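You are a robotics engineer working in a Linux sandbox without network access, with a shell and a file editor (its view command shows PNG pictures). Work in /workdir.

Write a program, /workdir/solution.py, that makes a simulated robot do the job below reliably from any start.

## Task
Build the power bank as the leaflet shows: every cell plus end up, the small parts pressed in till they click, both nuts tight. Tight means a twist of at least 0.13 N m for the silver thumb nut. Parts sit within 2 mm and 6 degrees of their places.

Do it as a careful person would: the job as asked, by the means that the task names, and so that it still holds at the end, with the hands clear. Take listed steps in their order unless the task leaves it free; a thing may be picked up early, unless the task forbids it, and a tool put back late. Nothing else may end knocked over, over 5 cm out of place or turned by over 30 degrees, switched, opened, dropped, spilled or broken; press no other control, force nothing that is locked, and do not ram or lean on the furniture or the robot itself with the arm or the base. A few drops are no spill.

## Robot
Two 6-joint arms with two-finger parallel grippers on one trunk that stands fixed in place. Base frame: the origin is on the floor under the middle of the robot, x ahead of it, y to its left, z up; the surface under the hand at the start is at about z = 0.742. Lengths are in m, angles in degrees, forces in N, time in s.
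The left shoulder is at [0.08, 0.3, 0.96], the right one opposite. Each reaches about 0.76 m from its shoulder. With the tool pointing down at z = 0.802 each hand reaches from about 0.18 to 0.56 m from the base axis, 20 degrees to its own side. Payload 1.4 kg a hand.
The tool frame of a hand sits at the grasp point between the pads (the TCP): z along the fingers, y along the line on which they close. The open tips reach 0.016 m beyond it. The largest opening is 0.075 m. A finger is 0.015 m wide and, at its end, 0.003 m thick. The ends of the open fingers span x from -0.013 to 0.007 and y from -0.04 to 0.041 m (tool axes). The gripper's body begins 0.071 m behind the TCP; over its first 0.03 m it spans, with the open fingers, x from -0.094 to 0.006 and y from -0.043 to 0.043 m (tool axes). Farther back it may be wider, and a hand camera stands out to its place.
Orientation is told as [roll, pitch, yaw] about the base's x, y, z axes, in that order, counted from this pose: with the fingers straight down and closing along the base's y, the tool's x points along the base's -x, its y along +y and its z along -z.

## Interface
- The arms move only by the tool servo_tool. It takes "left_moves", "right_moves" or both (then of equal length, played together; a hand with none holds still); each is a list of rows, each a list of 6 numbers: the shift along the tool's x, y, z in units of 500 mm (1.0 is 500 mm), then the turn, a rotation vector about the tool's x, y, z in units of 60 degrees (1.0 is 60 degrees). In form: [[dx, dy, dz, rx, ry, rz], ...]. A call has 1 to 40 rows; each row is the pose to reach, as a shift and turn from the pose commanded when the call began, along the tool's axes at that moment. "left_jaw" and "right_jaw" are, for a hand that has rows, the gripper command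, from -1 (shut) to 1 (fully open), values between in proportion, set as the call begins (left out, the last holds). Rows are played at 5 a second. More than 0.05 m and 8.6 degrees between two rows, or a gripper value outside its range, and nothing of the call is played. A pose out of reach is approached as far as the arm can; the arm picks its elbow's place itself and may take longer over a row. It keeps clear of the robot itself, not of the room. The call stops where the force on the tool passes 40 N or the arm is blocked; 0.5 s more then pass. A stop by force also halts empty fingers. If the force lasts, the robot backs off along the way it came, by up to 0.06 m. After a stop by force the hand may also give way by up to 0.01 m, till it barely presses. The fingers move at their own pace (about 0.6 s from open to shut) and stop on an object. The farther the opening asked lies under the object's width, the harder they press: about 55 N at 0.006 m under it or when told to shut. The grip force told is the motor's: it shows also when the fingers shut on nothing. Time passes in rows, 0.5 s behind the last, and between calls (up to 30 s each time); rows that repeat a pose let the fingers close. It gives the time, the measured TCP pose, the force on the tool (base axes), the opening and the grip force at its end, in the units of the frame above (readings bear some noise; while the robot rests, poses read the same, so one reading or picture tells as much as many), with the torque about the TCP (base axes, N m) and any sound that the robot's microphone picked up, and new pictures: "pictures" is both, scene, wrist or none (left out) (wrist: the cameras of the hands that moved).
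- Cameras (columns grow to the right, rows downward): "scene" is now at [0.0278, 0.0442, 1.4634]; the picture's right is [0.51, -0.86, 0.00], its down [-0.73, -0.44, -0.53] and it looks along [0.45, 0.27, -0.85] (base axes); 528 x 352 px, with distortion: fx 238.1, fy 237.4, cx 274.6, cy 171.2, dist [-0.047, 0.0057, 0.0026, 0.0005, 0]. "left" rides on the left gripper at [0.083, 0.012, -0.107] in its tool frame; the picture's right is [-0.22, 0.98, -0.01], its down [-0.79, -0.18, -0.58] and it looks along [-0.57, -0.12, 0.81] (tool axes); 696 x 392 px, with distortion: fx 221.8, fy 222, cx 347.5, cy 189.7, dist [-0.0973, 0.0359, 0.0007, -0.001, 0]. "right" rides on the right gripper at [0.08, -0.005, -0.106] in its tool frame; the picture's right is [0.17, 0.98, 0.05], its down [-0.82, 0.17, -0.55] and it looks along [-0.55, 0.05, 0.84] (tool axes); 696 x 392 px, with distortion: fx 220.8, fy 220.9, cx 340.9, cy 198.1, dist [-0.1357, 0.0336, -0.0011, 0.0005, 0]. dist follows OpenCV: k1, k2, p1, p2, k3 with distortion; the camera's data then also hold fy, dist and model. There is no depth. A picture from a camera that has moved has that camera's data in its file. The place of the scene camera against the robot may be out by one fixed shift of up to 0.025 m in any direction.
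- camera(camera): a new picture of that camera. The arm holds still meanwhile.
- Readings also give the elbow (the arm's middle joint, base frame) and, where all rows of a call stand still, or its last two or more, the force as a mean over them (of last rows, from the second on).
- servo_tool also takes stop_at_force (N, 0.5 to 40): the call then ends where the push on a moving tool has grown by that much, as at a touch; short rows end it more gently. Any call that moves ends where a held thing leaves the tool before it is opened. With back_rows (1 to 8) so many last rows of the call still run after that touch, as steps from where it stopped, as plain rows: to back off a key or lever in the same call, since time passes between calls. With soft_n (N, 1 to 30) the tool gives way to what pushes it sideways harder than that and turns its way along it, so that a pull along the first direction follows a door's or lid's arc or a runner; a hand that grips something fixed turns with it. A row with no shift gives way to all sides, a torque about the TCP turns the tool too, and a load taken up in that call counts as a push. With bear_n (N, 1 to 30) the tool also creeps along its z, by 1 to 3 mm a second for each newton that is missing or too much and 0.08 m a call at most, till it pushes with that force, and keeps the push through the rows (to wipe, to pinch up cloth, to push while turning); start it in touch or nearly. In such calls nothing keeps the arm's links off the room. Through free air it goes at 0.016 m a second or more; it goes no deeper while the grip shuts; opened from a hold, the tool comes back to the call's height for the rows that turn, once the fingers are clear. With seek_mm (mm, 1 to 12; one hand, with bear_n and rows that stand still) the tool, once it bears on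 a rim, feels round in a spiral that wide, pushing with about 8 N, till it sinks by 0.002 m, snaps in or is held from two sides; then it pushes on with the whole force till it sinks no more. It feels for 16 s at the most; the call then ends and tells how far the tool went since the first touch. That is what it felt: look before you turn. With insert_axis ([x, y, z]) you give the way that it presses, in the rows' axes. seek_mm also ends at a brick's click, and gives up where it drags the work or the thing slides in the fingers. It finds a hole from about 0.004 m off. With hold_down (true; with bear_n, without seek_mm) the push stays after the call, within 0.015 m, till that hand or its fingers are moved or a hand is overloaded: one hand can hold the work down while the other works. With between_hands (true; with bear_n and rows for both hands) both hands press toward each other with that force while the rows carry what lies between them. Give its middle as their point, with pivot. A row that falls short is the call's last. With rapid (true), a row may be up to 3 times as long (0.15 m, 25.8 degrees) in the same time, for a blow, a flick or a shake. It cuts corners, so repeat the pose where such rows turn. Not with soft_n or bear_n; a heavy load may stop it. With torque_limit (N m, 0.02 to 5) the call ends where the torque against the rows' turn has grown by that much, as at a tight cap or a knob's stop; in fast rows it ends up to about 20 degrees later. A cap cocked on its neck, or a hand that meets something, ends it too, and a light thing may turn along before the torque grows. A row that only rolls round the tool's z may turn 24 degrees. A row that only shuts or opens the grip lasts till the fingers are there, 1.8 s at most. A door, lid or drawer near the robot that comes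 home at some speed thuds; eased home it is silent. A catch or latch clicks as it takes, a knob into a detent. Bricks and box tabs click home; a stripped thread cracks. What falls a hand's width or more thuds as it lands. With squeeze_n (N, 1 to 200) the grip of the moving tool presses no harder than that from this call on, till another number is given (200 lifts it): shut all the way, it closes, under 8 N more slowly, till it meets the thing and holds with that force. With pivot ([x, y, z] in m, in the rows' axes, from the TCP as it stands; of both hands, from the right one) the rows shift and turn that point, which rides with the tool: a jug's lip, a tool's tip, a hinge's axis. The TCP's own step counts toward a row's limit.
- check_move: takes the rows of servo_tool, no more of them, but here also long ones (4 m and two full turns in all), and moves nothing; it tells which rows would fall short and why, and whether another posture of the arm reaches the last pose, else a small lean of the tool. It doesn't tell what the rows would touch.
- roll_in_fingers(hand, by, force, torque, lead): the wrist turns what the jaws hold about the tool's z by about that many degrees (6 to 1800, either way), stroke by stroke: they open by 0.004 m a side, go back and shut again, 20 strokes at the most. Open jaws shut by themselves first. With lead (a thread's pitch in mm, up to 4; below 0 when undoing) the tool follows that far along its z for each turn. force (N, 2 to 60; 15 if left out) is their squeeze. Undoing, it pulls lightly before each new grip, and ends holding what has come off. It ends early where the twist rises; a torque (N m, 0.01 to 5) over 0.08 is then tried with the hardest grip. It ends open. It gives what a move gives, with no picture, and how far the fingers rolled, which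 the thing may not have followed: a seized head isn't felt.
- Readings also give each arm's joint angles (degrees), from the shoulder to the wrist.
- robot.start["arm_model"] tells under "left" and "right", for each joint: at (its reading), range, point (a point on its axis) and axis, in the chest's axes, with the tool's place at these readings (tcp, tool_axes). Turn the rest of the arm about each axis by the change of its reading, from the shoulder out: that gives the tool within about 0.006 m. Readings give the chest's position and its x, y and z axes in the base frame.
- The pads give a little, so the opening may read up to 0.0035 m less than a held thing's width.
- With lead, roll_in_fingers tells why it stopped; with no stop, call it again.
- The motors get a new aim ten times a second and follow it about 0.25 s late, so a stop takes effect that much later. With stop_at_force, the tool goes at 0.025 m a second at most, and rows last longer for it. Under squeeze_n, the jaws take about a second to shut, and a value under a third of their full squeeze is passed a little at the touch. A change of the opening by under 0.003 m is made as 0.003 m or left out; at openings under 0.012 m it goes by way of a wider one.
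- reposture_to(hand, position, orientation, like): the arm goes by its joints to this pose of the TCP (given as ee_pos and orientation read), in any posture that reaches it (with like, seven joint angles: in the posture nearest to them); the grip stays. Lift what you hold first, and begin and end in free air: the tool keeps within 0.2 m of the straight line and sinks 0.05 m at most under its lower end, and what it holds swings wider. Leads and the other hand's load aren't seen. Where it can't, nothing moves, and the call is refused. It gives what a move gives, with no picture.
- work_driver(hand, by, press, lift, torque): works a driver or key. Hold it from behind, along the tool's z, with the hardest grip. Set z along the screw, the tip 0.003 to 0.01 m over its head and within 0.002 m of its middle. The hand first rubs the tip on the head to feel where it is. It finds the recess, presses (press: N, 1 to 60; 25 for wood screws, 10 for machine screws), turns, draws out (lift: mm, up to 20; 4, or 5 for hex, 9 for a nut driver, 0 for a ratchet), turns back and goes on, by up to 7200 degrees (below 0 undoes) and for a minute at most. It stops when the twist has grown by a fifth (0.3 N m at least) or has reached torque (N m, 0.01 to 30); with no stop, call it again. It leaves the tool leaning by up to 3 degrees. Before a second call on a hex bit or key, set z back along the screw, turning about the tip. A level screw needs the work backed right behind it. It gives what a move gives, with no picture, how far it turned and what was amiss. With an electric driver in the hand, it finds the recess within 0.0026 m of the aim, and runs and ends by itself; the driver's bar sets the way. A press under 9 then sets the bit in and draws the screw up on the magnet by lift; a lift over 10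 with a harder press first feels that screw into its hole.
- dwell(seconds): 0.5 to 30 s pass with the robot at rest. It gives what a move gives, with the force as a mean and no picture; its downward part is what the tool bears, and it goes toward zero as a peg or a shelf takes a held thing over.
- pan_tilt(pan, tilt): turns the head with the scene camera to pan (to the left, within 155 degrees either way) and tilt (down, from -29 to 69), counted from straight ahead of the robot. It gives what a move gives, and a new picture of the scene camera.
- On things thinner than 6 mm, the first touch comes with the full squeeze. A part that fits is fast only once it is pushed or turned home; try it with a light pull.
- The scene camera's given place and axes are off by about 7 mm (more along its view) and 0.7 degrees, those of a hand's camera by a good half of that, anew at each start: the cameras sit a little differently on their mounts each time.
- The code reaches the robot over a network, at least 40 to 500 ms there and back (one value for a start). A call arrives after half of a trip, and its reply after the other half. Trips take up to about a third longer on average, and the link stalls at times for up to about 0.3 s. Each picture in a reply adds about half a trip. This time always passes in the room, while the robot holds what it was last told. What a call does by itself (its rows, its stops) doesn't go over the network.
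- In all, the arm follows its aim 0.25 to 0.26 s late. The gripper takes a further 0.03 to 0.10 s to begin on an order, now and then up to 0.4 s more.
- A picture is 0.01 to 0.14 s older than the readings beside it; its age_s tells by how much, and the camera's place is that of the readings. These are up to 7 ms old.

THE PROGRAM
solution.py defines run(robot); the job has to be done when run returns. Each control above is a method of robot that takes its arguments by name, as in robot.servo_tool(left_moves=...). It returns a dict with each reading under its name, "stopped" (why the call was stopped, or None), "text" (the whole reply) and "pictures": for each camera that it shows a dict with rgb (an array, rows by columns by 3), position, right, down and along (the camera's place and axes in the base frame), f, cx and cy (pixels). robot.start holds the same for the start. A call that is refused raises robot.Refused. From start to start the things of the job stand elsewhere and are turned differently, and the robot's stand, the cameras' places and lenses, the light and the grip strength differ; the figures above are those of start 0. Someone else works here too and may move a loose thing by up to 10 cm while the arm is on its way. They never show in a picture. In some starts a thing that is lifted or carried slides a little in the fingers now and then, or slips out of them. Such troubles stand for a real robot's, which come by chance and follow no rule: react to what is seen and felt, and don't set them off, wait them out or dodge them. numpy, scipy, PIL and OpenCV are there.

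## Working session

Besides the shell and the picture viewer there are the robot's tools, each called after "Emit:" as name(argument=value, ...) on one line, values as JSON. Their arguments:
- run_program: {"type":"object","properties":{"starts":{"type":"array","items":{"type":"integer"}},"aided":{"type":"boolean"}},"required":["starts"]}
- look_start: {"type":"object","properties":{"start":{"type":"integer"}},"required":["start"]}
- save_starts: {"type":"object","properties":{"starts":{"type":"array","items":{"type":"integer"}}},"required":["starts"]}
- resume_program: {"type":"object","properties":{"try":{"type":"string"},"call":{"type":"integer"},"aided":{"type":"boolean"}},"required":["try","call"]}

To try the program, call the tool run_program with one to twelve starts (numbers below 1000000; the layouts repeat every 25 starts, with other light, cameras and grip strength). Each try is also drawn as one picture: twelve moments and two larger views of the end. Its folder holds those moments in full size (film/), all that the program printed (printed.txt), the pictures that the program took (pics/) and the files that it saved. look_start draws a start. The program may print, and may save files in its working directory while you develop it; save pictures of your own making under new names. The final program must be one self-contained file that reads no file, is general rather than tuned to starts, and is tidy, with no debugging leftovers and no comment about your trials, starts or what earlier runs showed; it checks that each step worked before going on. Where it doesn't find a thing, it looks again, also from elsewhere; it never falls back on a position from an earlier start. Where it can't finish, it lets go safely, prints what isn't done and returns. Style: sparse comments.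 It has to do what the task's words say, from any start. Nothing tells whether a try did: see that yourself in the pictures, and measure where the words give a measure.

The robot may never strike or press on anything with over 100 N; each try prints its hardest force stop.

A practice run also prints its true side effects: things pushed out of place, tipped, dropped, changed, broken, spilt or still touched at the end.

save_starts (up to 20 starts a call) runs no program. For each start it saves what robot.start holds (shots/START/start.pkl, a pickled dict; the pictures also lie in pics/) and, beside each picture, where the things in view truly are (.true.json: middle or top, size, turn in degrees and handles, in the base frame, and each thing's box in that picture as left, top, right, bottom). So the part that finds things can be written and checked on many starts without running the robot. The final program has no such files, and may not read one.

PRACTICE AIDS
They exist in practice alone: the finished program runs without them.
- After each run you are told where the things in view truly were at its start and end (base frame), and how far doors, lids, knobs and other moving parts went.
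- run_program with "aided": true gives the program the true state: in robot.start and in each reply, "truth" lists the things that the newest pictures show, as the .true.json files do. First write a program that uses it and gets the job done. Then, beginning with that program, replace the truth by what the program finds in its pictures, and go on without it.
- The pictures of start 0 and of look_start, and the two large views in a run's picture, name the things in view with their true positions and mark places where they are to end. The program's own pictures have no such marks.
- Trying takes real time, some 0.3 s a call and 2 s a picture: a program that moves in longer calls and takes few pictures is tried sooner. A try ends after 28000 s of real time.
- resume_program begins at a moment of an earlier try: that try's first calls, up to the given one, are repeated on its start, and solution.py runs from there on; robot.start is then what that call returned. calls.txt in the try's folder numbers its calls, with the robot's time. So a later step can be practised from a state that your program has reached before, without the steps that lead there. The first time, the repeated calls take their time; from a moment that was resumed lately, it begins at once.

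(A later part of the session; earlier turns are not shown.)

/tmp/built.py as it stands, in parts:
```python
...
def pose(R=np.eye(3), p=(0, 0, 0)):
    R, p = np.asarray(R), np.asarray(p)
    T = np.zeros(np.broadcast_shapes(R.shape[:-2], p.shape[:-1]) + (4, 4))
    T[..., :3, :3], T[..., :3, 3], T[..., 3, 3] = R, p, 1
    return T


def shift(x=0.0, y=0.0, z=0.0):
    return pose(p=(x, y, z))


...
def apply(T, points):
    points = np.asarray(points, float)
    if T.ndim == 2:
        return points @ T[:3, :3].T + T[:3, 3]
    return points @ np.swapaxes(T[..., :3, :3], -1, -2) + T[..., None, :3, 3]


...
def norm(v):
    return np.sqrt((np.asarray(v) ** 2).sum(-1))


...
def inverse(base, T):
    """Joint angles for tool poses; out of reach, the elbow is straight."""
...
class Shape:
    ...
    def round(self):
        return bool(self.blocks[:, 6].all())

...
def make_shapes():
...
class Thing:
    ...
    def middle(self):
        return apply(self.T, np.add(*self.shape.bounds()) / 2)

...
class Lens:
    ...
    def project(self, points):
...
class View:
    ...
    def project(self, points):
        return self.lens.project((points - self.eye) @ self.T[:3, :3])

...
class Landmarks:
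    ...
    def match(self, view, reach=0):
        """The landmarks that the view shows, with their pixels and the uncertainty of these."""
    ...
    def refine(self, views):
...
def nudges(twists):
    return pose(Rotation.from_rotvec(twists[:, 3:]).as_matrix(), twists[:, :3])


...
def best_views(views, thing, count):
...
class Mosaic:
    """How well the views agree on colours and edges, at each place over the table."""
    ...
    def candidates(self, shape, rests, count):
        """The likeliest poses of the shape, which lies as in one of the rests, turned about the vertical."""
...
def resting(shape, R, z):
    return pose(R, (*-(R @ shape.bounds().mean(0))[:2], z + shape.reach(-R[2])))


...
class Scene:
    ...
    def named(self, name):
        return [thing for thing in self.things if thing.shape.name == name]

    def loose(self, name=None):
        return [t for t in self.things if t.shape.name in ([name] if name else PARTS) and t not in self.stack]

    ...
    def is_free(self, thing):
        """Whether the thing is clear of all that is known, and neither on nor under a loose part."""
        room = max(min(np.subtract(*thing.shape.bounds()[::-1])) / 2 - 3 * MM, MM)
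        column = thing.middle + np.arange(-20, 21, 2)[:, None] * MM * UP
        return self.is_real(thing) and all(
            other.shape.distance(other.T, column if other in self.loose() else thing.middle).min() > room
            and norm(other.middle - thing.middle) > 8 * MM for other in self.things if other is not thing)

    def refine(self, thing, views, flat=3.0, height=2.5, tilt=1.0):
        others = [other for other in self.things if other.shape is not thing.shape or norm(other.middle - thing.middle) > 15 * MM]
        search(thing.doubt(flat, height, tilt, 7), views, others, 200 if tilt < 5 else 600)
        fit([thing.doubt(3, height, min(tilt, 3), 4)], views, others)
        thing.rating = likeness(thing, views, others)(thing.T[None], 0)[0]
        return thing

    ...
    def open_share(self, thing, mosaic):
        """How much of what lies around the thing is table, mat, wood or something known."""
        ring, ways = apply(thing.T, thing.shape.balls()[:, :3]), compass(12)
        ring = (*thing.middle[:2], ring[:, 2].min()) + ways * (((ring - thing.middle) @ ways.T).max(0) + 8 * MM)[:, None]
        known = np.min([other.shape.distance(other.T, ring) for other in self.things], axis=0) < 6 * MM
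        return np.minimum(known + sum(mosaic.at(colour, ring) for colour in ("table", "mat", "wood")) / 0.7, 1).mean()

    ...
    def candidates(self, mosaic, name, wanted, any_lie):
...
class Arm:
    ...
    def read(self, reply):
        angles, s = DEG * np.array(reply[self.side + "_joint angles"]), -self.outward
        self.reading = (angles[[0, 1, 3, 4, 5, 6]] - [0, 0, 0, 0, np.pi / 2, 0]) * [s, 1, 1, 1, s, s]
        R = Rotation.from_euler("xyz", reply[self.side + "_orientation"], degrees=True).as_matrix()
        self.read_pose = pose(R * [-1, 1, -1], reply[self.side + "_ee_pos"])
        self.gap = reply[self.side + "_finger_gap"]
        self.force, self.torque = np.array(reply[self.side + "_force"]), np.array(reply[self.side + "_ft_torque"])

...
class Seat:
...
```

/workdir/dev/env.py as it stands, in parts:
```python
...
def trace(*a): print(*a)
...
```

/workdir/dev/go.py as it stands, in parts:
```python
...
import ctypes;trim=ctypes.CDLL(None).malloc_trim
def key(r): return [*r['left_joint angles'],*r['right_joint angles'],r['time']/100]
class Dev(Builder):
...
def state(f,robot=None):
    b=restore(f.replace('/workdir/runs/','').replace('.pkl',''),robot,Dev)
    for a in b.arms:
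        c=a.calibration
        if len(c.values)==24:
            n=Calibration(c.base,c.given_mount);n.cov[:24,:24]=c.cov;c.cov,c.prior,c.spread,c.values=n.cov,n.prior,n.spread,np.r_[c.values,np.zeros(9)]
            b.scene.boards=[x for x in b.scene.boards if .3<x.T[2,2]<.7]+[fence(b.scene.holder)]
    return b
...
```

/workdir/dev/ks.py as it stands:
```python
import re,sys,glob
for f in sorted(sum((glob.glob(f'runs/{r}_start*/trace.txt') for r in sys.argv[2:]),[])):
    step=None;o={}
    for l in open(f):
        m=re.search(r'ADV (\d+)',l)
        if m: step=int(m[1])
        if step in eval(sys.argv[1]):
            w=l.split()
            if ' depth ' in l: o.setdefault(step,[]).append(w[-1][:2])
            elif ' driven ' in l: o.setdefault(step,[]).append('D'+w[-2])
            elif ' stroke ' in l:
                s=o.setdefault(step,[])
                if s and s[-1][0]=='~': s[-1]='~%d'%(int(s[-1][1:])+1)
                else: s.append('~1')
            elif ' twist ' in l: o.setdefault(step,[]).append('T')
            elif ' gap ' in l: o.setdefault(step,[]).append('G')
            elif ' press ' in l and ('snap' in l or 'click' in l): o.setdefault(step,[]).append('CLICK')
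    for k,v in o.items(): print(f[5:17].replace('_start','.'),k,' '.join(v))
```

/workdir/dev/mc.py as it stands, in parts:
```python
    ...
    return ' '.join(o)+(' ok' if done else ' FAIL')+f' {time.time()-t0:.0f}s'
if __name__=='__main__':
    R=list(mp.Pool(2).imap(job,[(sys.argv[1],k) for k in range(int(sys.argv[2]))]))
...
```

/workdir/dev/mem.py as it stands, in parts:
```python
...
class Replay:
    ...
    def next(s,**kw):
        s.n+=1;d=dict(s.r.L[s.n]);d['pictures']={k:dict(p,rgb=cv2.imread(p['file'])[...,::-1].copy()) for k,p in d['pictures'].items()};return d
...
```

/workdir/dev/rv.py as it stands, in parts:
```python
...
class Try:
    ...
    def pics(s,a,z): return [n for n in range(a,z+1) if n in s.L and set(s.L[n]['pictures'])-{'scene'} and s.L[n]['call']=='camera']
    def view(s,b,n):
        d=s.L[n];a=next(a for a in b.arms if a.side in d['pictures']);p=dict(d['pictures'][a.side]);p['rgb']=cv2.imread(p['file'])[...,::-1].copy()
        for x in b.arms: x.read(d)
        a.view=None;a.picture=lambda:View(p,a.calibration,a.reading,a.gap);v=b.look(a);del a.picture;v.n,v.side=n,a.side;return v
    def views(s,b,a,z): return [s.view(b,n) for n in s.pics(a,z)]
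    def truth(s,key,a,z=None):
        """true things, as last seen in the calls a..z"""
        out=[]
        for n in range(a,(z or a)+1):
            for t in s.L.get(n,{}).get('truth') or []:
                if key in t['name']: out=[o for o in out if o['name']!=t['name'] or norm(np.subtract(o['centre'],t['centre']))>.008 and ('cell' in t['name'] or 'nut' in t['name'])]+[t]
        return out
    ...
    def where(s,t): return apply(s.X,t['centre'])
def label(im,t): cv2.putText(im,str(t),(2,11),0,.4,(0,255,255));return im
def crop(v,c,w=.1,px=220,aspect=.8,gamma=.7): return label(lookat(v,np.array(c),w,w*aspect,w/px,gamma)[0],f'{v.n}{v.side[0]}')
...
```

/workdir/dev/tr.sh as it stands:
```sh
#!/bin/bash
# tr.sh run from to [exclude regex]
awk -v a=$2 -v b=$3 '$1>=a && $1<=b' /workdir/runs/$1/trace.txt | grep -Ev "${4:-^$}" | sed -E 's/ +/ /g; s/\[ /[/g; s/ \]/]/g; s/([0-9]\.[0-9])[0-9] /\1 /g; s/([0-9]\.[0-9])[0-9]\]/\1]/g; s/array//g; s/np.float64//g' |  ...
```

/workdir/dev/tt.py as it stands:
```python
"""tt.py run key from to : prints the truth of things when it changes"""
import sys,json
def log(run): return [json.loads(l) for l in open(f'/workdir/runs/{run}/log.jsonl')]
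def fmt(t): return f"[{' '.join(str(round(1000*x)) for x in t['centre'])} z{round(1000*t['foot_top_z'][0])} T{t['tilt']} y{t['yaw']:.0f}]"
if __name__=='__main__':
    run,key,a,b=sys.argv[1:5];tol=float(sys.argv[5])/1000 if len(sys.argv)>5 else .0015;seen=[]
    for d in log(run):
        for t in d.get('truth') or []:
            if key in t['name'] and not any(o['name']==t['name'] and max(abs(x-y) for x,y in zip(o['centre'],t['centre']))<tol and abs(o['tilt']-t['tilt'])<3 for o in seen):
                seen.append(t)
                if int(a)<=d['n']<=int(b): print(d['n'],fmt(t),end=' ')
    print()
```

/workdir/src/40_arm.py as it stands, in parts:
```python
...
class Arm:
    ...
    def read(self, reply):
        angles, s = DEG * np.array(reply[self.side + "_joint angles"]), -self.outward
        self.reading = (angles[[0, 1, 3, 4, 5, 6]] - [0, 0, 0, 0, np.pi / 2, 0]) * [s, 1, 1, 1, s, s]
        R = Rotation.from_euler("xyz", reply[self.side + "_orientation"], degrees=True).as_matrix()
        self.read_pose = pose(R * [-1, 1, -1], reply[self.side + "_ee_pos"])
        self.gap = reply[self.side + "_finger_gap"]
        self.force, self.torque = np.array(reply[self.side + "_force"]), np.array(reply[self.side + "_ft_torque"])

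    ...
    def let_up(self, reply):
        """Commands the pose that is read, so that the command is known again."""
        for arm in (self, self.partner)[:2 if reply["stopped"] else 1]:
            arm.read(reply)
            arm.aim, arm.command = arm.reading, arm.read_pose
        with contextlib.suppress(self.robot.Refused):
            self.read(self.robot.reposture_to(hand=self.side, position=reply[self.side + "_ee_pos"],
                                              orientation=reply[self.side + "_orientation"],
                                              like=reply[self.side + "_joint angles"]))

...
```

View /workdir/v/a.png

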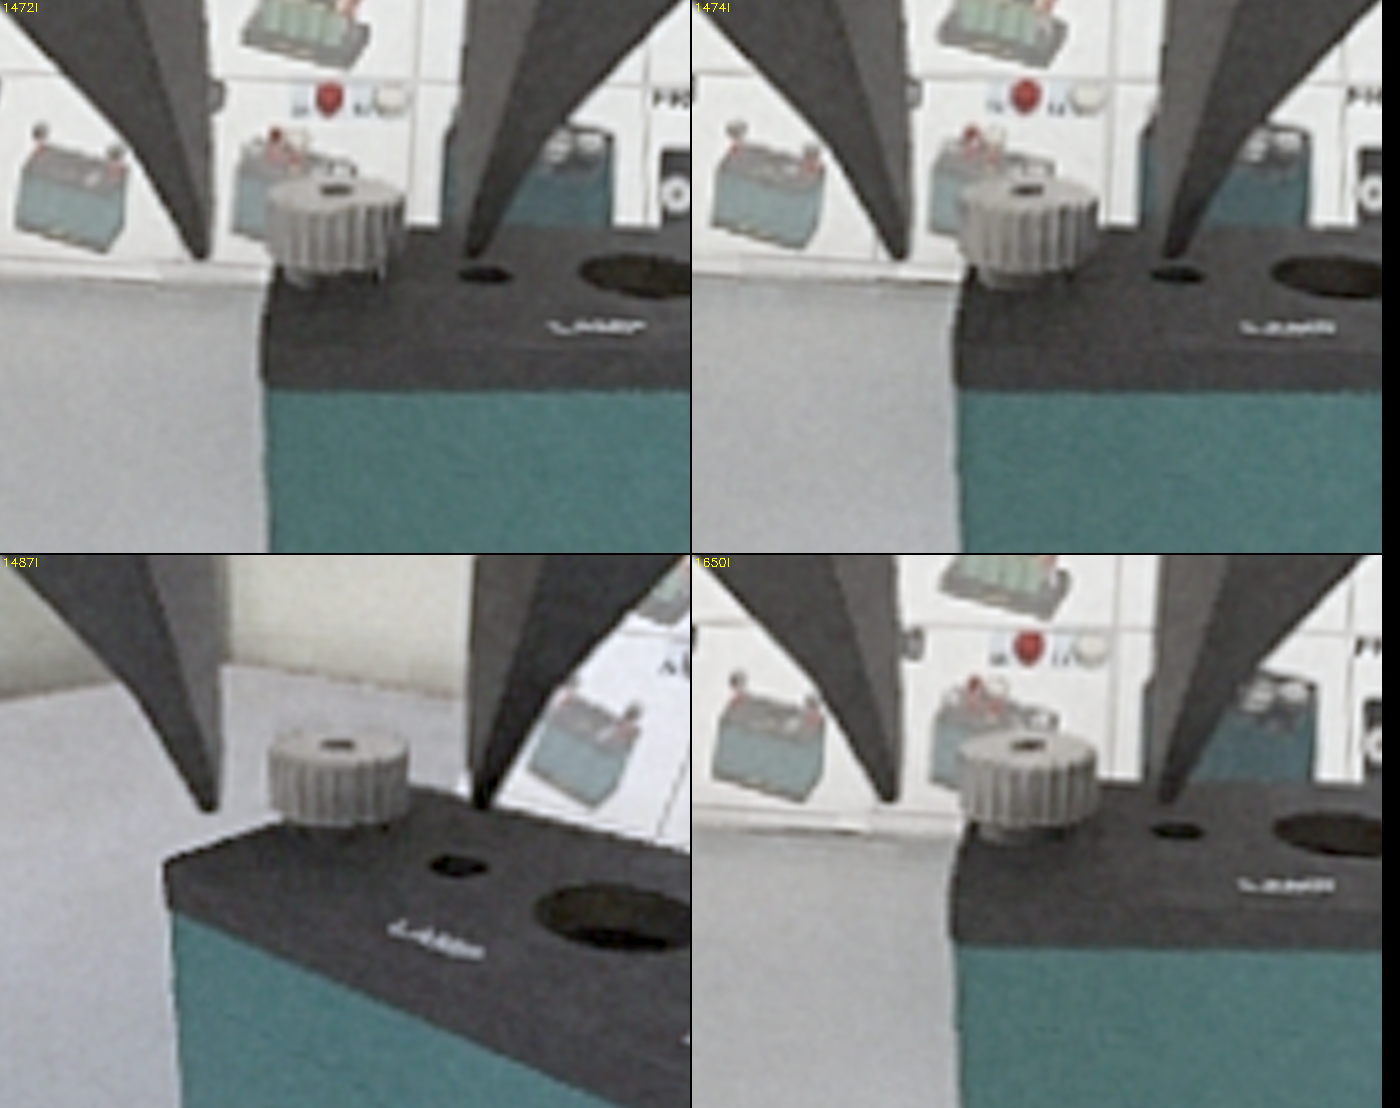

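```bash
cd /workdir && cat > dev/lag.py <<'E'
from rv import *
def chainof(t,side):
    base=np.array([.06,.3*(1 if side=='left' else -1),.96]);s=-1 if side=='left' else 1
    def rd(d): return (DEG*np.array(d[side+'_joint angles'])[[0,1,3,4,5,6]]-[0,0,0,0,np.pi/2,0])*[s,1,1,1,s,s]
    def ps(d): return pose(Rotation.from_euler('xyz',d[side+'_orientation'],degrees=True).as_matrix()*[-1,1,-1],d[side+'_ee_pos'])
    N=sorted(t.L);C=ps(t.L[N[0]])
    for n in N:
        d=t.L[n]
        if side+'_ee_pos' not in d: continue
        rows=d.get('kw',{}).get(side+'_moves')
        if rows:
            Ts=C@nudges(np.array([[0]*6]+rows)*np.repeat([.5,60*DEG],3));C=Ts[-1]
            if not d['stopped'] and 'bear_n' not in d['kw']: yield n,inverse(base,Ts),rd(d),d
        if d.get('stopped') or d['call']=='reposture_to' and d['kw']['hand']==side: C=ps(d)
if __name__=='__main__':
  for run in sys.argv[1:]:
    t=Try(run)
    for side in ('left','right'):
        R=[[[],[]] for _ in range(6)]
        for n,A,q,d in chainof(t,side):
            if len(A)<4 or d[side+'_gripper_force']>3: continue
            D=np.diff(A[-6:],axis=0)/DEG
            for j in range(6):
                if abs(D[:,j].sum())>2.5 and abs(abs(D[:,j].sum())-abs(D[:,j]).sum())<.05: R[j][int(D[:,j].sum()>0)].append((A[-1,j]-q[j])/DEG)
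        m=np.array([[np.median(x) if x else np.nan for x in r] for r in R]);sd=np.array([np.mean([np.subtract(*np.percentile(x,[84,16]))/2 for x in r if x]) for r in R])
        print(run,side[0],'drag',((m[:,1]-m[:,0])/2).round(2),'bias',m.mean(1).round(2)[1:3],'sd',sd.round(2)[:3])
E
python dev/lag.py 049.212 049.209 049.223 049.218 049.221 049.224 049.204 049.216 048.213
```

```text
049.212 l drag [0.27 0.89 0.65 0.52 0.43 0.47] bias [-0.01 -0.09] sd [0.27 0.3  0.44]
049.212 r drag [0.35 0.75 0.58 0.49 0.36 0.45] bias [-0.1  -0.22] sd [0.13 0.33 0.38]
049.209 l drag [0.2  0.58 0.7  0.53 0.55 0.48] bias [ 0.08 -0.17] sd [0.12 0.23 0.37]
049.209 r drag [0.23 0.99 0.62 0.45 0.49 0.4 ] bias [-0.09 -0.26] sd [0.11 0.28 0.37]
049.223 l drag [0.3  0.89 0.58 0.4  0.47 0.46] bias [-0.29 -0.23] sd [0.12 0.35 0.43]
049.223 r drag [0.27 0.66 0.64 0.52 0.48 0.48] bias [ 0.08 -0.35] sd [0.2  0.38 0.66]
049.218 l drag [0.16 0.78 0.43 0.37 0.44 0.42] bias [-0.08 -0.08] sd [0.14 0.3  0.39]
049.218 r drag [0.26 0.58 0.45 0.47 0.38 0.52] bias [-0.02  0.02] sd [0.13 0.34 0.47]
049.221 l drag [0.23 0.92 0.49 0.34 0.49 0.45] bias [-0.11 -0.15] sd [0.12 0.33 0.42]
049.221 r drag [0.22 0.67 0.38 0.47 0.53 0.39] bias [0.06 0.08] sd [0.19 0.3  0.57]
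049.224 l drag [0.32 0.72 0.43 0.42 0.36 0.42] bias [-0.11 -0.08] sd [0.12 0.31 0.37]
049.224 r drag [0.23 0.76 0.55 0.52 0.39 0.47] bias [-0.01 -0.13] sd [0.15 0.24 0.31]
049.204 l drag [0.28 0.75 0.48 0.46 0.53 0.37] bias [ 0.09 -0.18] sd [0.13 0.25 0.34]
049.204 r drag [0.19 0.85 0.63 0.56 0.56 0.41] bias [-0.04 -0.18] sd [0.1  0.25 0.35]
049.216 l drag [0.26 0.84 0.52 0.39 0.41 0.41] bias [-0.04 -0.04] sd [0.19 0.32 0.4 ]
049.216 r drag [0.21 0.66 0.49 0.5  0.51 0.38] bias [-0.17  0.08] sd [0.2  0.49 0.43]
048.213 l drag [0.25 0.75 0.34 0.35 0.51 0.42] bias [ 0.03 -0.18] sd [0.08 0.21 0.31]
048.213 r drag [0.24 0.69 0.5  0.41 0.49 0.43] bias [-0.04 -0.  ] sd [0.08 0.24 0.24]
```

```bash
cd /workdir && W=130 dev/tr.sh 049_start205 1400 1730 'trim|lies|ADV|miss|gauge' | head -48; python dev/tt.py 049_start206 nut 1130 1400 3 | cut -c1-300| head; W=130 dev/tr.sh 049_start206 1130 1240 'trim|lies|ADV|gauge' | head -34
```

```text
1407 twist 0.0 [0. 0. 6. 3. 3. 5. 7. 2. 5. -2. -3. -0. -0. 11. 21. 26. 26.]
1410 plan button [649.8 78.8 733.2] None inf None
1410 make way 10.6
1410 coax button right [-16.5 11.2 0.3 0. 0. 0.] [24.1 86.2 37.8 -0.8 -20.2 55.6] 60 0.612
1435 review button [645.8 85.5 733.3] 0 0.54
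1435 plan button [645.8 85.5 733.3] None inf None
1435 make way 13.1
1435 coax button left [-46.1 -17.0 34.4 0. 0. 0.] [-17.1 75.0 40.7 33.7 24.2 56.1] 38 0.611
1456 review button [648.1 146.5 731.4] 0 0.06
1456 TROUBLE the button was not what it seemed 
1466 found [(button, 40)]
1466 found [(button, 39)]
1472 review button [636.1 97.4 733.8] 0 0.52
1472 plan button [636.1 97.4 733.8] None inf None
1472 make way 13.3
1472 coax button right [83.1 -0.8 34.4 0. 0. 0.] [30.5 84.0 36.7 16.7 -4.3 112.2] 43 0.584
1487 review button [581.3 32.2 741.2] 0 0.04
1487 TROUBLE the button was not what it seemed 
1497 found [(button, 44)]
1497 found [(button, 42)]
1503 review button [611.7 110.0 734.5] -1 0.52
1503 plan button [611.7 110.0 734.5] None inf None
1503 make way 11.2
1503 coax button left [-5.1 -89.8 -0.0 0. 0. 0.] [-7.7 80.8 35.0 44.7 31.7 -48.3] 37 0.561
1527 review button [620.1 195.1 745.9] 1 0.04
1527 TROUBLE the button was not what it seemed 
1537 found [(button, 44)]
1537 found [(button, 44), (button, 14)]
1544 review button [611.3 122.4 734.8] 0 0.45
1544 plan button [611.3 122.4 734.8] None inf None
1544 make way 8.5
1544 coax button left [-22.2 -1.1 -66.3 0. 0. 0.] [-9.8 76.4 38.3 44.8 14.9 -51.9] 26 0.535
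1564 review button [579.7 181.8 738.9] 0 0.03
1564 TROUBLE the button was not what it seemed 
1572 found [(button, 34)]
1572 found [(button, 27), (button, 10)]
1578 review button [587.8 121.5 733.4] 0 0.38
1578 plan button [587.8 121.5 733.4] None inf None
1578 make way 15.4
1578 coax button left [48.5 -4.3 -98.6 0. 0. 0.] [-11.2 79.1 31.4 53.1 18.7 -26.6] 25 0.529
1606 review button [580.0 212.6 731.8] 1 0.39
1606 plan button [580.0 212.6 731.8] left 2.7 35
1609 seen [-0.4 0.5 -0.0] 0.1 0.2 60
1613 seen [0.3 -0.1 -0.3] 0.0 0.3 44
1615 gap 12.5 11.5
1629 depth [0.5 0.2 -1.5 0.4 -0.2 0.0] [-3.9 0.2 0.9] seek
1633 depth [4.3 -2.6 -1.3 -5.7 -5.3 -2.5] [2.9 -0.3 1.2] seek
1646 plan button [454.3 116.8 734.7] left 1.6 30
1153 [759 -67 755 z742 T90 y158] 
1133 twist 0.0 [0. 0. 12. 19. 12. 15. 17. 22. 18. 22. 25. 23.]
1136 plan nut [750.7 -55.7 753.5] None inf None
1136 make way 20.5
1136 coax nut right [-37.2 -103.4 4.5 0. 0. 0.] [18.4 85.4 33.2 7.2 11.1 81.7] 56 0.664
1140 miss [-0.0 -1.3 -10.3] 1.2 0
1142 miss [-3.3 -0.7 -3.9] 2.8 0
1144 miss [2.3 2.1 15.3] 2.7 0
1146 miss [1.4 -2.5 -7.8] 2.5 0
1148 miss [0.6 -2.3 -6.2] 2.0 0
1150 miss [-2.7 2.3 7.4] 3.0 0
1161 review nut [705.4 -158.9 754.6] -1 0.2
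1161 plan nut [705.4 -158.9 754.6] None inf None
1161 shunt nut right 9.0 [401.9 -205.5 756.8] 0.0
1163 seen [0.8 -0.6 -0.1] 0.0 0.2 32
1163 TROUBLE the nut is no longer where it was 
1173 found [(nut, 19), (nut, 14)]
1173 found [(nut, 21), (nut, 17)]
1180 review nut [672.4 -279.5 756.5] 1 0.22
1180 plan nut [672.4 -279.5 756.5] right 2.9 50
1183 seen [3.4 -3.8 -0.2] 0.4 0.2 10
1185 miss [6.2 -2.7 6.9] 1.6 5
1187 miss [3.8 0.0 7.0] 3.0 5
1189 miss [3.6 1.3 3.0] 0.3 1
1200 TROUBLE the hand does not get to the nut 
1200 plan nut [675.7 -283.4 756.3] right 3.3 50
1203 seen [-3.4 -7.2 0.1] 0.3 0.4 16
1203 TROUBLE the nut has moved 
1210 review nut [676.9 -288.7 759.4] 1 0.34
1210 plan nut [676.9 -288.7 759.4] None inf None
1210 make way 6.6
1210 shunt button left 3.3 [300. -60. 747.6] 1.0
1213 seen [-0.1 -0.0 0.1] 0.6 0.8 11
1215 miss [-1.2 -1.0 2.0] 3.5 5
1217 miss [-0.6 0.7 -2.4] 4.0 3
```

```bash
cd /workdir && W=200 dev/tr.sh 049_start200 0 80 'trim|miss' | grep -i 'nut' | head; dev/r <<'E'
import re
for key,name in (('nut','nut'),('port','port block'),('chip','lamp chip')):
  T,F=[],[]
  for d in sorted(glob.glob('/workdir/runs/04[6789]_*')):
    try: t=Try(os.path.basename(d));t.X
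    except Exception: continue
    H=t.state(0).scene.holder.middle
    for l in open(d+'/trace.txt'):
        m=re.match(rf'(\d+) review {name} \[(.*)\] (\S+) (\S+)',l)
        if m:
            n=int(m[1]);p=np.array(m[2].split(),float)*MM
            true=any(norm(t.where(x)-p)<.01 for x in t.truth(key,n-9,n))
            (T if true else F).append((round(float(m[4])*100),round(norm(p-H)*100)))
  print(key,'plain',make_shapes()[name].plainness,'true',sorted(x for x,_ in T),'\n false',sorted(F)[-40:])
E
```

```text
45 lies nut [(1, 54, 228), (2, 54, 228), (176, 46, 184), (56, 29, 73), (3, 54, 229), (2, 56, 236), (173, 46, 179)]
45 lies nut [(1, 23, 58), (179, 25, 54), (0, 22, 53), (56, 23, 41), (13, 32, 111), (164, 26, 57), (23, 36, 145)]
45 lies nut [(4, 21, 42), (4, 20, 40), (55, 20, 29), (178, 17, 10), (10, 22, 49), (19, 19, 34), (51, 22, 36)]
45 found [(nut, 54), (nut, 32), (nut, 14)]
62 lies nut [(3, 61, 114), (3, 59, 108), (178, 41, 64), (54, 26, 22), (4, 56, 101), (4, 60, 110), (177, 43, 70)]
62 review nut [380.8 135. 746.5] 1 0.61
68 lies nut [(27, 20, 11), (58, 18, 6), (2, 14, 0), (93, 15, 0), (43, 16, 0), (62, 15, 0), (31, 22, 16)]
68 review nut [551.5 -298.3 758.8] 1 0.2
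nut plain 0.7 true [22, 26, 29, 30, 30, 31, 33, 35, 36, 36, 38, 38, 39, 40, 40, 40, 41, 41, 41, 41, 41, 41, 42, 43, 43, 43, 43, 44, 44, 44, 44, 45, 45, 47, 47, 47, 47, 48, 49, 49, 49, 49, 49, 50, 50, 50, 50, 51, 51, 51, 51, 51, 52, 52, 52, 52, 52, 52, 53, 53, 53, 53, 53, 54, 54, 54, 54, 55, 55, 56, 57, 57, 57, 57, 57, 57, 58, 58, 58, 58, 58, 58, 58, 59, 59, 59, 60, 60, 61, 61, 62, 62, 63, 63, 64, 64, 65, 65, 66, 67, 67, 67, 68, 68, 68, 69, 70, 72, 74, 75] 
 false [(2, 11), (6, 11), (7, 26), (8, 20), (10, 61), (12, 26), (12, 63), (15, 8), (15, 16), (16, 24), (16, 30), (17, 8), (18, 37), (20, 8), (20, 31), (20, 52), (22, 32), (22, 39), (22, 49), (23, 31), (23, 49), (28, 27), (30, 23), (30, 35), (32, 34), (33, 49), (34, 40), (35, 54)]
port plain 0.85 true [32, 38, 39, 39, 41, 43, 44, 44, 48, 48, 48, 51, 52, 54, 56, 57, 57, 58, 58, 60, 61, 61, 62, 62, 62, 69] 
 false [(1, 13), (12, 31), (12, 37), (14, 36), (15, 26), (18, 27), (23, 38), (28, 22), (28, 41), (30, 26), (30, 39), (32, 22), (36, 26), (37, 26), (40, 24), (40, 28), (40, 48), (42, 28), (45, 48), (46, 24), (47, 48), (48, 48), (49, 28)]
chip plain 1.0 true [7, 48, 50, 54, 60, 71, 71, 72, 75] 
 false [(4, 17)]
```

```bash
cd /workdir && cat > /tmp/n200.py <<'E'
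t=Try('049.200');b=t.state(45);sc=b.scene
vs=t.views(b,0,45)
tr=[t.where(x) for x in t.truth('nut',0,45)];print(tr)
sc.things=[x for x in sc.things if x.shape.name!='nut']
m=Mosaic(vs,*sc.AREA);shape=sc.shapes['nut']
rests=[resting(shape,np.eye(3),sc.level+l*MM) for l in (1,5)]
C=m.candidates(shape,rests,100);ims=[]
for i,c in enumerate(C):
    d=min(norm((c.middle-p)[:2]) for p in tr)
    if d<.015 or i<30 and sc.is_free(c):
        r0=c.rating;f=sc.is_free(c);sc.refine(c,best_views(vs,c,7),3+50*c.radius)
        print(i,(c.middle/MM).round(),round(r0,3),f,round(d/MM),round(c.rating,2),round(sc.open_share(c,m),2),round(norm(c.middle-sc.holder.middle),2))
for p in tr:
    th=Thing(shape,shift(*p))
    for v in best_views(vs,th,6): ims.append(crop(v,p,.1,230))
out(ims)
E
dev/r < /tmp/n200.py
```

```text
[array([0.38, 0.13, 0.75]), array([0.36, 0.19, 0.75])]
1 [484. 455. 751.] 0.613 True 288 0.08 1.0 0.25
2 [ 449. -243.  753.] 0.505 True 383 0.14 0.65 0.46
3 [ 585. -259.  750.] 0.49 True 443 0.2 0.51 0.49
4 [284. 519. 745.] 0.462 True 333 0.03 0.89 0.35
5 [381. 135. 746.] 0.441 True 1 0.56 1.0 0.12
7 [ 553. -306.  756.] 0.414 True 463 0.29 0.74 0.53
9 [533. 273. 749.] 0.406 True 190 0.02 1.0 0.11
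10 [ 610. -237.  750.] 0.401 True 436 0.13 0.51 0.48
11 [561. 310. 753.] 0.4 True 236 0.02 1.0 0.15
12 [481. 484. 745.] 0.395 True 320 0.05 0.99 0.27
13 [ 476. -219.  752.] 0.391 True 368 0.15 0.6 0.44
15 [705.  82. 750.] 0.371 True 329 0.07 1.0 0.29
16 [362. 491. 751.] 0.347 True 303 0.06 0.94 0.29
18 [371. 470. 748.] 0.334 True 289 0.13 0.97 0.27
19 [513. 469. 745.] 0.331 True 314 0.04 1.0 0.27
20 [781. 496. 752.] 0.326 True 517 0.04 0.98 0.44
23 [360. 192. 746.] 0.321 True 7 0.53 1.0 0.11
24 [ 522. -326.  752.] 0.317 True 481 0.28 0.54 0.55
26 [ 520. -410.  743.] 0.314 True 571 0.21 0.9 0.63
27 [828. 458. 747.] 0.314 True 539 0.1 1.0 0.45
28 [750.  86. 749.] 0.314 True 376 0.08 0.86 0.33
29 [538. 291. 750.] 0.312 True 211 0.02 1.0 0.12
```

View /workdir/v/a.png

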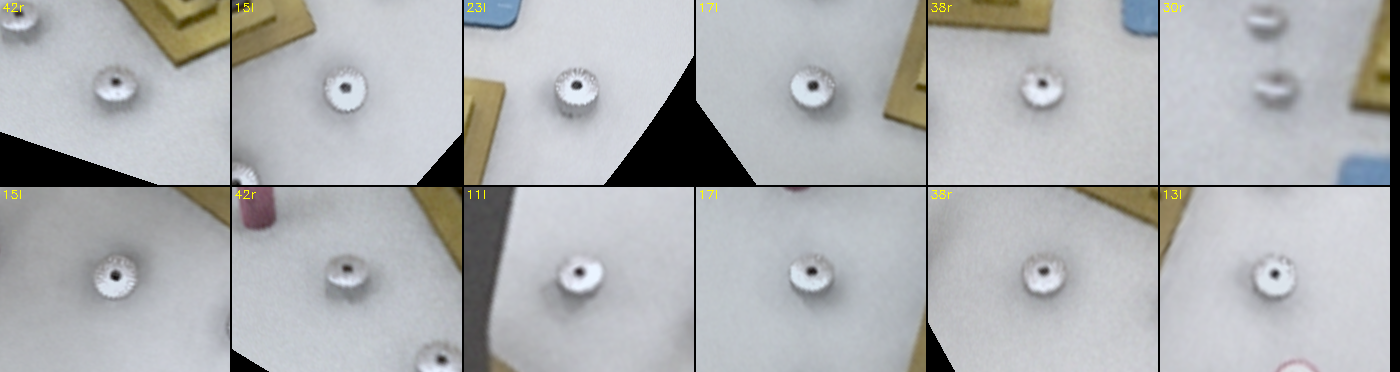

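```bash
cd /workdir && sed -n '/^def anchor/,/^def /p' src/25_fit.py | head -30; sed -n '/def place/,$p' src/20_map.py | head -48; dev/r <<'E'
t=Try('049.206');b=t.state(1136);nut=b.scene.loose('nut')[0];a=b.arms[1]
print(nut.middle,[ (n,(t.where(x)/MM).round(),x['tilt']) for n in range(0,1175) for x in t.truth('nut',n) if x['centre'][0]>.68][-4:])
ims=[]
for n in (1138,1140,1146,1150):
    b.focus=None
    if n not in t.pics(n,n): n+=1
    v=t.view(b,n);im=v.rgb[...,::-1].astype(np.uint8).copy()
    u=v.project(nut.middle[None])[0];cv2.circle(im,tuple(int(x) for x in u),16,(0,0,255));ims.append(label(im,n))
    print(n,v.support,((apply(a.tool,[0,0,.016])-nut.middle)/MM).round(1),a.q/DEG,t.L[n-1]['right_force'])
out(ims)
E
```

```text
def anchor(view, thing, others):
    """Corrects the pose of a view that shows few landmarks by a thing whose place is known."""
    trial, seen = Thing(thing.shape, thing.T), inv(thing.T) @ view.T
    trial.cov = adjoint(seen) @ view.cov @ adjoint(seen).T * (1 + 20 / (1 + view.support))
    if view.support < 12 and search(trial, [view], others, 400) > 0.3:
        view.T = thing.T @ inv(trial.T) @ view.T
    fit([Thing(thing.shape, thing.T).doubt(0.2, 0.1, 0.01, 0.2)], [view], others, loose_views=True)


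def best_views(views, thing, count):
    def place(self, view):
        """Sets the view's pose, and lets its arm's calibration learn from it."""
        def surprise():
            return offset(expected, view.T) @ prior @ offset(expected, view.T)

        c = view.calibration
        expected, G, play = c.camera(view.q)
        prior = np.linalg.inv(play + G @ c.cov @ G.T)
        best = self.resect(view, expected, prior, 2)
        if best[0] < 40 or surprise() > 25:
            wide = self.resect(view, expected, prior / 25, 9 if best[0] < 40 else 2)
            best = wide if wide[0] > max(1.07 * best[0] + 0.5, 5) else best
        view.support, view.T, view.cov = best
        if norm(view.q - c.last_lesson) > 8 * DEG and view.support > 20:
            gain = c.cov @ G.T @ np.linalg.inv(G @ c.cov @ G.T + (play + view.cov) * max(surprise() / 12, 1))
            c.values = c.values + gain @ offset(expected, view.T)
            c.cov, c.last_lesson = c.cov - gain @ G @ c.cov, view.q
[ 0.75 -0.06  0.75] [(1171, array([750., -69., 756.]), 90), (1172, array([750., -69., 756.]), 90), (1173, array([750., -69., 756.]), 90), (1174, array([750., -69., 756.]), 90)]
1138 0.0 [ 5.  -6.5 21.5] [18.24 84.29 33.34  7.02 11.34 81.9 ] [-2.1, -1.1, 1.1]
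1140 0.0 [ 5.7 -2.5  6.1] [18.54 92.2  19.34 14.42 11.73 81.5 ] [3.5, 0.4, -3.2]
1146 0.0 [ 5.6 -4.1  8.5] [18.24 90.4  22.54 13.02 10.94 81.7 ] [2.7, 1.3, -1.0]
1150 0.0 [ 6.1  0.6 19.5] [18.54 89.7  21.84 14.02 10.85 82.1 ] [-1.3, -0.2, 1.3]
```

View /workdir/v/a.png

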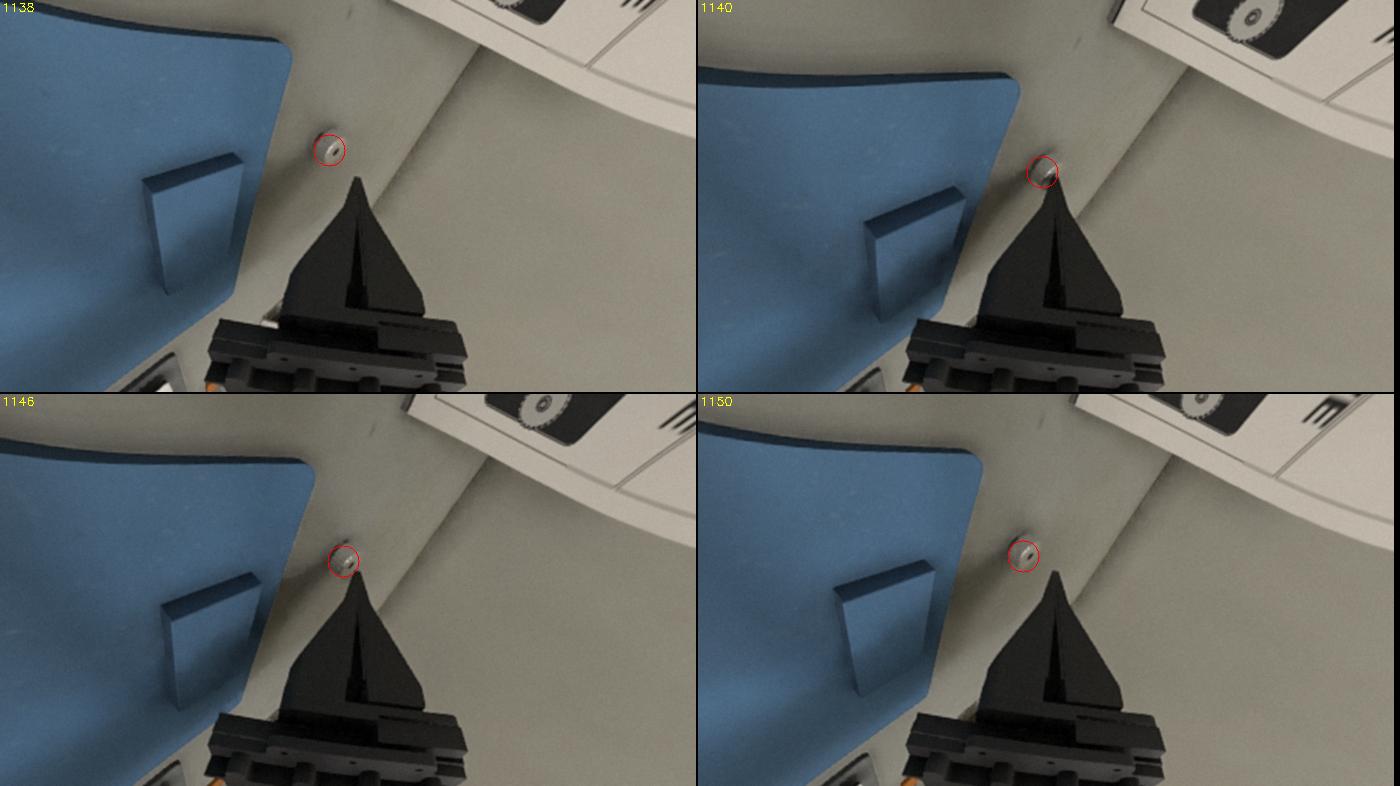

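```bash
cd /workdir && sed -n '171,189p' src/05_shape.py; cat dev/sol_dev.py; sed -n '/^def run/,$p' dev/go.py | head -50; dev/r <<'E'
t=Try('049.209');L=open(t.dir+'/trace.txt').read().split('\n')
ims=[]
g=[int(l.split()[0]) for l in L if ' gap ' in l]
a9=int(next(l for l in L if 'ADV 9 ' in l).split()[0]);a10=int(next(l for l in L if 'ADV 10 ' in l).split()[0])
for a,name in ((a9,'charge board'),(a10,'lamp chip')):
    b=t.state(a);n=next(x for x in g if x>a);th=b.scene.named(name)[0]
    for k in (t.pics(a+1,n)[0],n+1): ims.append(crop(t.view(b,k),th.middle,.085 if 'board' in name else .05,460))
d=[int(l.split()[0]) for l in L if ' gauge ' in l and int(l.split()[0])>n+2]
b=t.state(d[0]);c=Seat(STEPS[10],b.scene).at()[:3,3]
for k in t.pics(d[0]-3,d[0])[-2:]: ims.append(crop(t.view(b,k),c,.06,460))
out(ims)
E
```

```text
        cell.paint(colour, [0], [0], range(8, 58, 6))
    plate = shapes["contact plate"].slab(0, 4, 106, 44.2).guides(4, 6, 70, 36, 8.4, 1.2).line((42.2, -21, 4), (42.2, 21, 4))
    plate.paint("yellow", (-42, -20, 0, 20, 36), (-18, 0, 18), [3]).paint("red", [48], (-17, -12, -7, 7, 12, 17), [4])
    for side, at in zip((-1, 1), STUDS):
        plate.rim(4, 5, at=at).rim(4, 80.5, 8.5, at=(0, 10.5 * side))
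    board = shapes["charge board"].slab(1.3, 2.6, 69.8, 35.8).solid(0, 1.3, 60, 28)
    board.solid(2.6, 5.7, 6, 6, BUTTON_AT).rim(5.7, 6.2, 6.2, at=BUTTON_AT)
    board.paint("black", (-6, 2), (-4, 4), [3]).paint("black", (21, 27), (-10, 0, 10), [3])
    board.paint("blue", (-32, -17), (-10, 10), [2.8]).paint("blue", (-12, -2, 8), (-15.5, 15.5), [2.8])
    for at, size in (LAMP_AT, np.array([18, 18])), (PORT_AT, np.array([16.3, 30.2])):
        board.rim(3, *size, at=at).guides(2.6, 4.6, *size, 6.4, 2, at)
        board.paint("white", *(at + (size / 2 + 1.4) * [[-1], [1]]).T, [4.6])
    chip = shapes["lamp chip"].block(0, 5, 18, 18, weights=(1, 0.2, 0.4)).rim(5.6, 13.7)
    chip.paint("yellow", (-3, 0, 3), (-3, 0, 3), [5.5]).paint("white", (-5, 5), (-5, 5), [0])
    port = shapes["port block"].block(0, 14.8, 16, 29.8)
    port.paint("white", (-5, 0, 5), (-12.5, 0, 12.5), [15]).paint("white", (-4, 4), (-10, 0, 10), [0])
    port.paint("dim", (-3.5, 0, 3.5), (-7, 7), [15]).paint("white", [0], (-2, 0, 2), [12])
    for y in (-7.1, 7.1):
        port.rim(15.2, 12.6, 5.6, at=(0, y))
import sys
sys.path.insert(0, '/workdir/dev')
import go
def run(robot): go.run(robot)
def run(robot,upto=18,more=99,job=None,cap=5200):
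    Dev.cap=cap+robot.start['time']
    robot=Rec(robot);f=open('trace.txt','w');os.makedirs('st',exist_ok=True)
    env.trace=lambda *a:print(robot.n,*a,file=f,flush=True)
    try:
        if robot.start['time']>1:
            I=[json.loads(l) for l in open('/workdir/runs/index.txt')];p,k=min(I,key=lambda i:norm(np.subtract(i[1],key(robot.start))))
            env.trace('RESUME',p,norm(np.subtract(k,key(robot.start))));b=state(p,robot);S=env.Seat
            def once(*a): env.Seat=S;return b.seat
            if any(a.held for a in b.arms): env.Seat=once
        else: b=Dev(robot);b.take_stock();trim(0)
        try:
            st=STEPS[0]
            if job: job(b);more=0
            for st in STEPS[len(b.scene.stack)-1:upto][:more]: b.carry_out(st)
            print('built',len(b.scene.stack)-1)
        except Trouble as e: print('FAIL',len(b.scene.stack)-1,st.name,e)
        except Cap as e: print('CAP',e)
        b.withdraw()
    except Exception: print(traceback.format_exc()[-700:]);env.trace(traceback.format_exc())
    robot.camera(camera='scene');env.trace('END',round(robot.last['time']))
```

View /workdir/v/a.png

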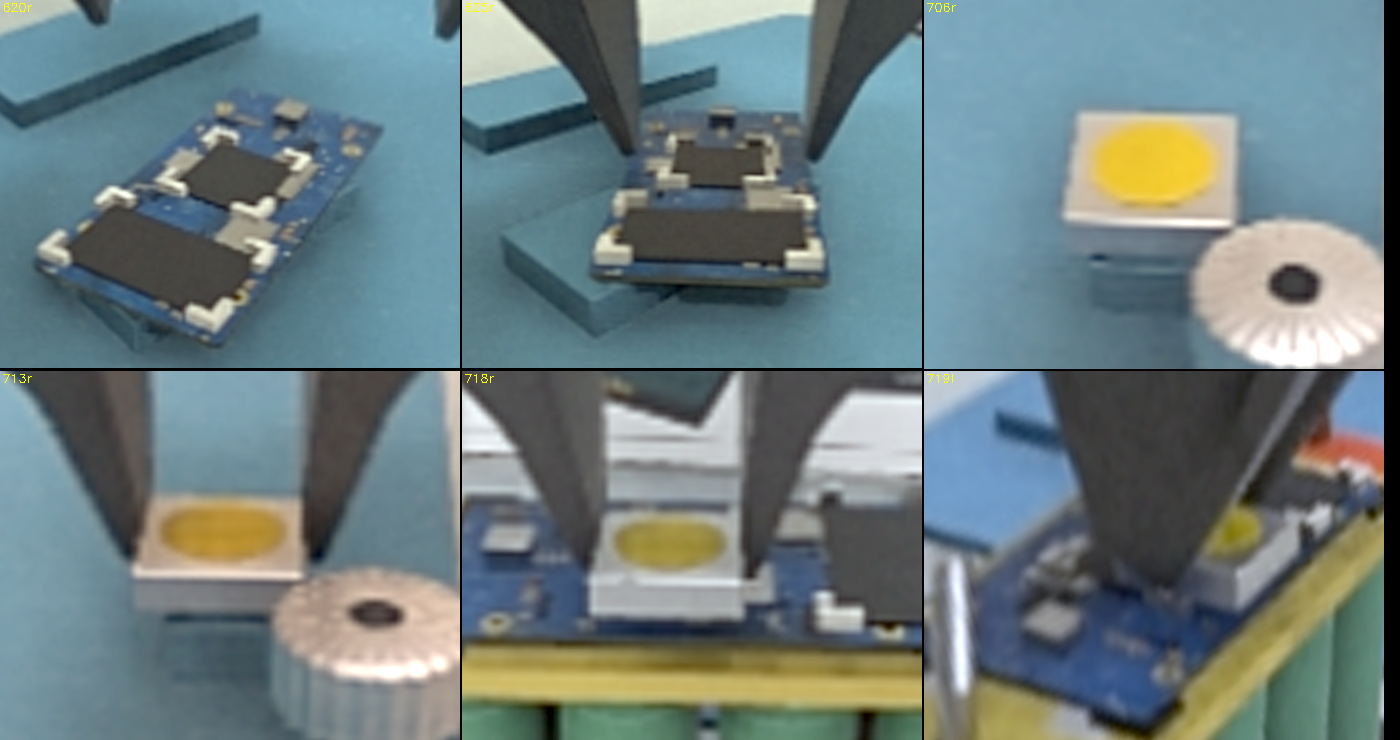

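```bash
cd /workdir && python dev/ks.py '(9,10,11)' 047 048 049 | sed 's/se se/S/g; s/st st/R/g; s/No No/N/g; s/CLICK/C/; s/ D[-0-9.]*/ D/g' | awk '{k=$1; $1=""; a[k]=a[k] " |" substr($0,1,60)} END{for(k in a) print k a[k]}' | sort | sed 's/ st/ s/g; s/ No/ n/g'; W=150 dev/tr.sh 049_start204 535 566 'trim|miss'; python dev/tt.py 049_start204 board 535 700 1 | cut -c1-500
```

```text
047.102 | 9 G R R s C | 10 G s C | 11 G s C
047.103 | 9 G G s C | 10 G G s C | 11 G s C
047.104 | 9 G s C | 10 G s C | 11 G s C
047.108 | 9 G s C | 10 G s C | 11 G s C
047.110 | 9 G G s C | 10 G s C | 11 G s C
047.120 | 9 G s G
047.122 | 9 G G R R R R R s C | 10 G s C | 11 G s C
048.200 | 9 G G s C | 10 G s C
048.206 | 9 G G s C | 10 G R s C | 11 G G G G G G s C
048.209 | 9 G s C | 10 G R s C | 11 G s C
048.211 | 9 G s D s D C | 10 G R s D R R s D R R R G R s C | 11 G s C
048.213 | 9 G s C | 10 G s C | 11 G s C
048.214 | 9 G G G s C | 10 G s D s D s D R s D s D R s D G s C | 11 G R s C
048.217 | 9 G R s C | 10 G R s C | 11 G G R R s D s C
048.219 | 9 G G G G s C | 10 G R s C | 11 G
048.222 | 9 G s D s D C | 10 G s D s D s D s D R R R s D G s C | 11 G s
048.223 | 9 G G s C | 10 G s C | 11 G s C
049.200 | 9 G n C | 10 G n C | 11 G G n C
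049.204 | 9 G n s C | 10 G n s se D n s se D n s D G n D s D se n D s s
049.205 | 9 G n s C | 10 G n s D se n G n C | 11 G n C
049.206 | 9 G G n C | 10 G n C | 11 G n s C
049.209 | 9 G n s se D C | 10 G n s D se D n D s D se n D s D G n s C | 11 G n C
049.212 | 9 G n D C | 10 G n D s D se D n D s D se n s D G n D s D se D G | 11 G n C
049.216 | 9 G n s se n s se n s G G n D C | 10 G n D s se D n D s D G n D s D se n D D D n s D
049.218 | 9 G n C | 10 G n C | 11 G n C
049.219 | 9 G G G n C | 10 G n C | 11 G
049.221 | 9 G n C | 10 G n C | 11 G n C
049.223 | 9 G G n C | 10 G n D s D se n s D se n s D G D s C | 11 G n C
049.224 | 9 G n C | 10 G n C | 11 G n s C
540 depth [0.5 -0.9 -0.2 -0.1 -0.4 0.1] [0.1 0.2 1.4] None
543 gauge [-0.9 -0.0 -0.7 -0.5 0.4 0.2] [41, 34] 0.7 (([0.46, -0.9 , 0.2]), 0.89, [323, 217], (0.21))
550 depth [-0.8 0.4 -0.9 -0.1 0.0 -0.0] [-0.6 0.4 1.6] stir
551 press 8 [2.2 0.8 9.] 
552 press 15 [2.7 0.8 15.5] 
553 press 21 [-2.9 -0.9 18.8] 
554 press 27 [-3.6 -1.7 25.3] 
555 press 33 [1.2 1.5 32.4] snap
561 inspect charge board [-0.3 0.1 0.3 1.1 0.7 0.2] [42, 40, 32] 0.4 0
561 ADV 10 lamp chip t 1474 cpu 108
561 plan lamp chip [441.6 -405.2 758.5] right 1.3 20
563 seen [0.0 0.1 0.0] 0.6 0.9 246
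535 [505 -98 838 z834 T1 y-105] 537 [506 -99 839 z835 T1 y-105] 539 [504 -100 836 z832 T1 y-105] 541 [504 -100 843 z840 T1 y-105] 544 [506 -100 841 z837 T1 y-105] 548 [506 -100 836 z832 T0 y-104] 549 [505 -99 836 z832 T0 y-104] 551 [505 -99 835 z832 T0 y-104] 555 [504 -99 834 z831 T0 y-104] 556 [506 -99 838 z835 T0 y-104] 590 [503 -102 836 z832 T1 y-105] 592 [502 -102 836 z832 T1 y-105] 597 [503 -103 836 z832 T1 y-105] 599 [503 -103 835 z831 T2 y-105] 606 [504 -103 835 z831 T2 y-105] 607 [505 -1
```

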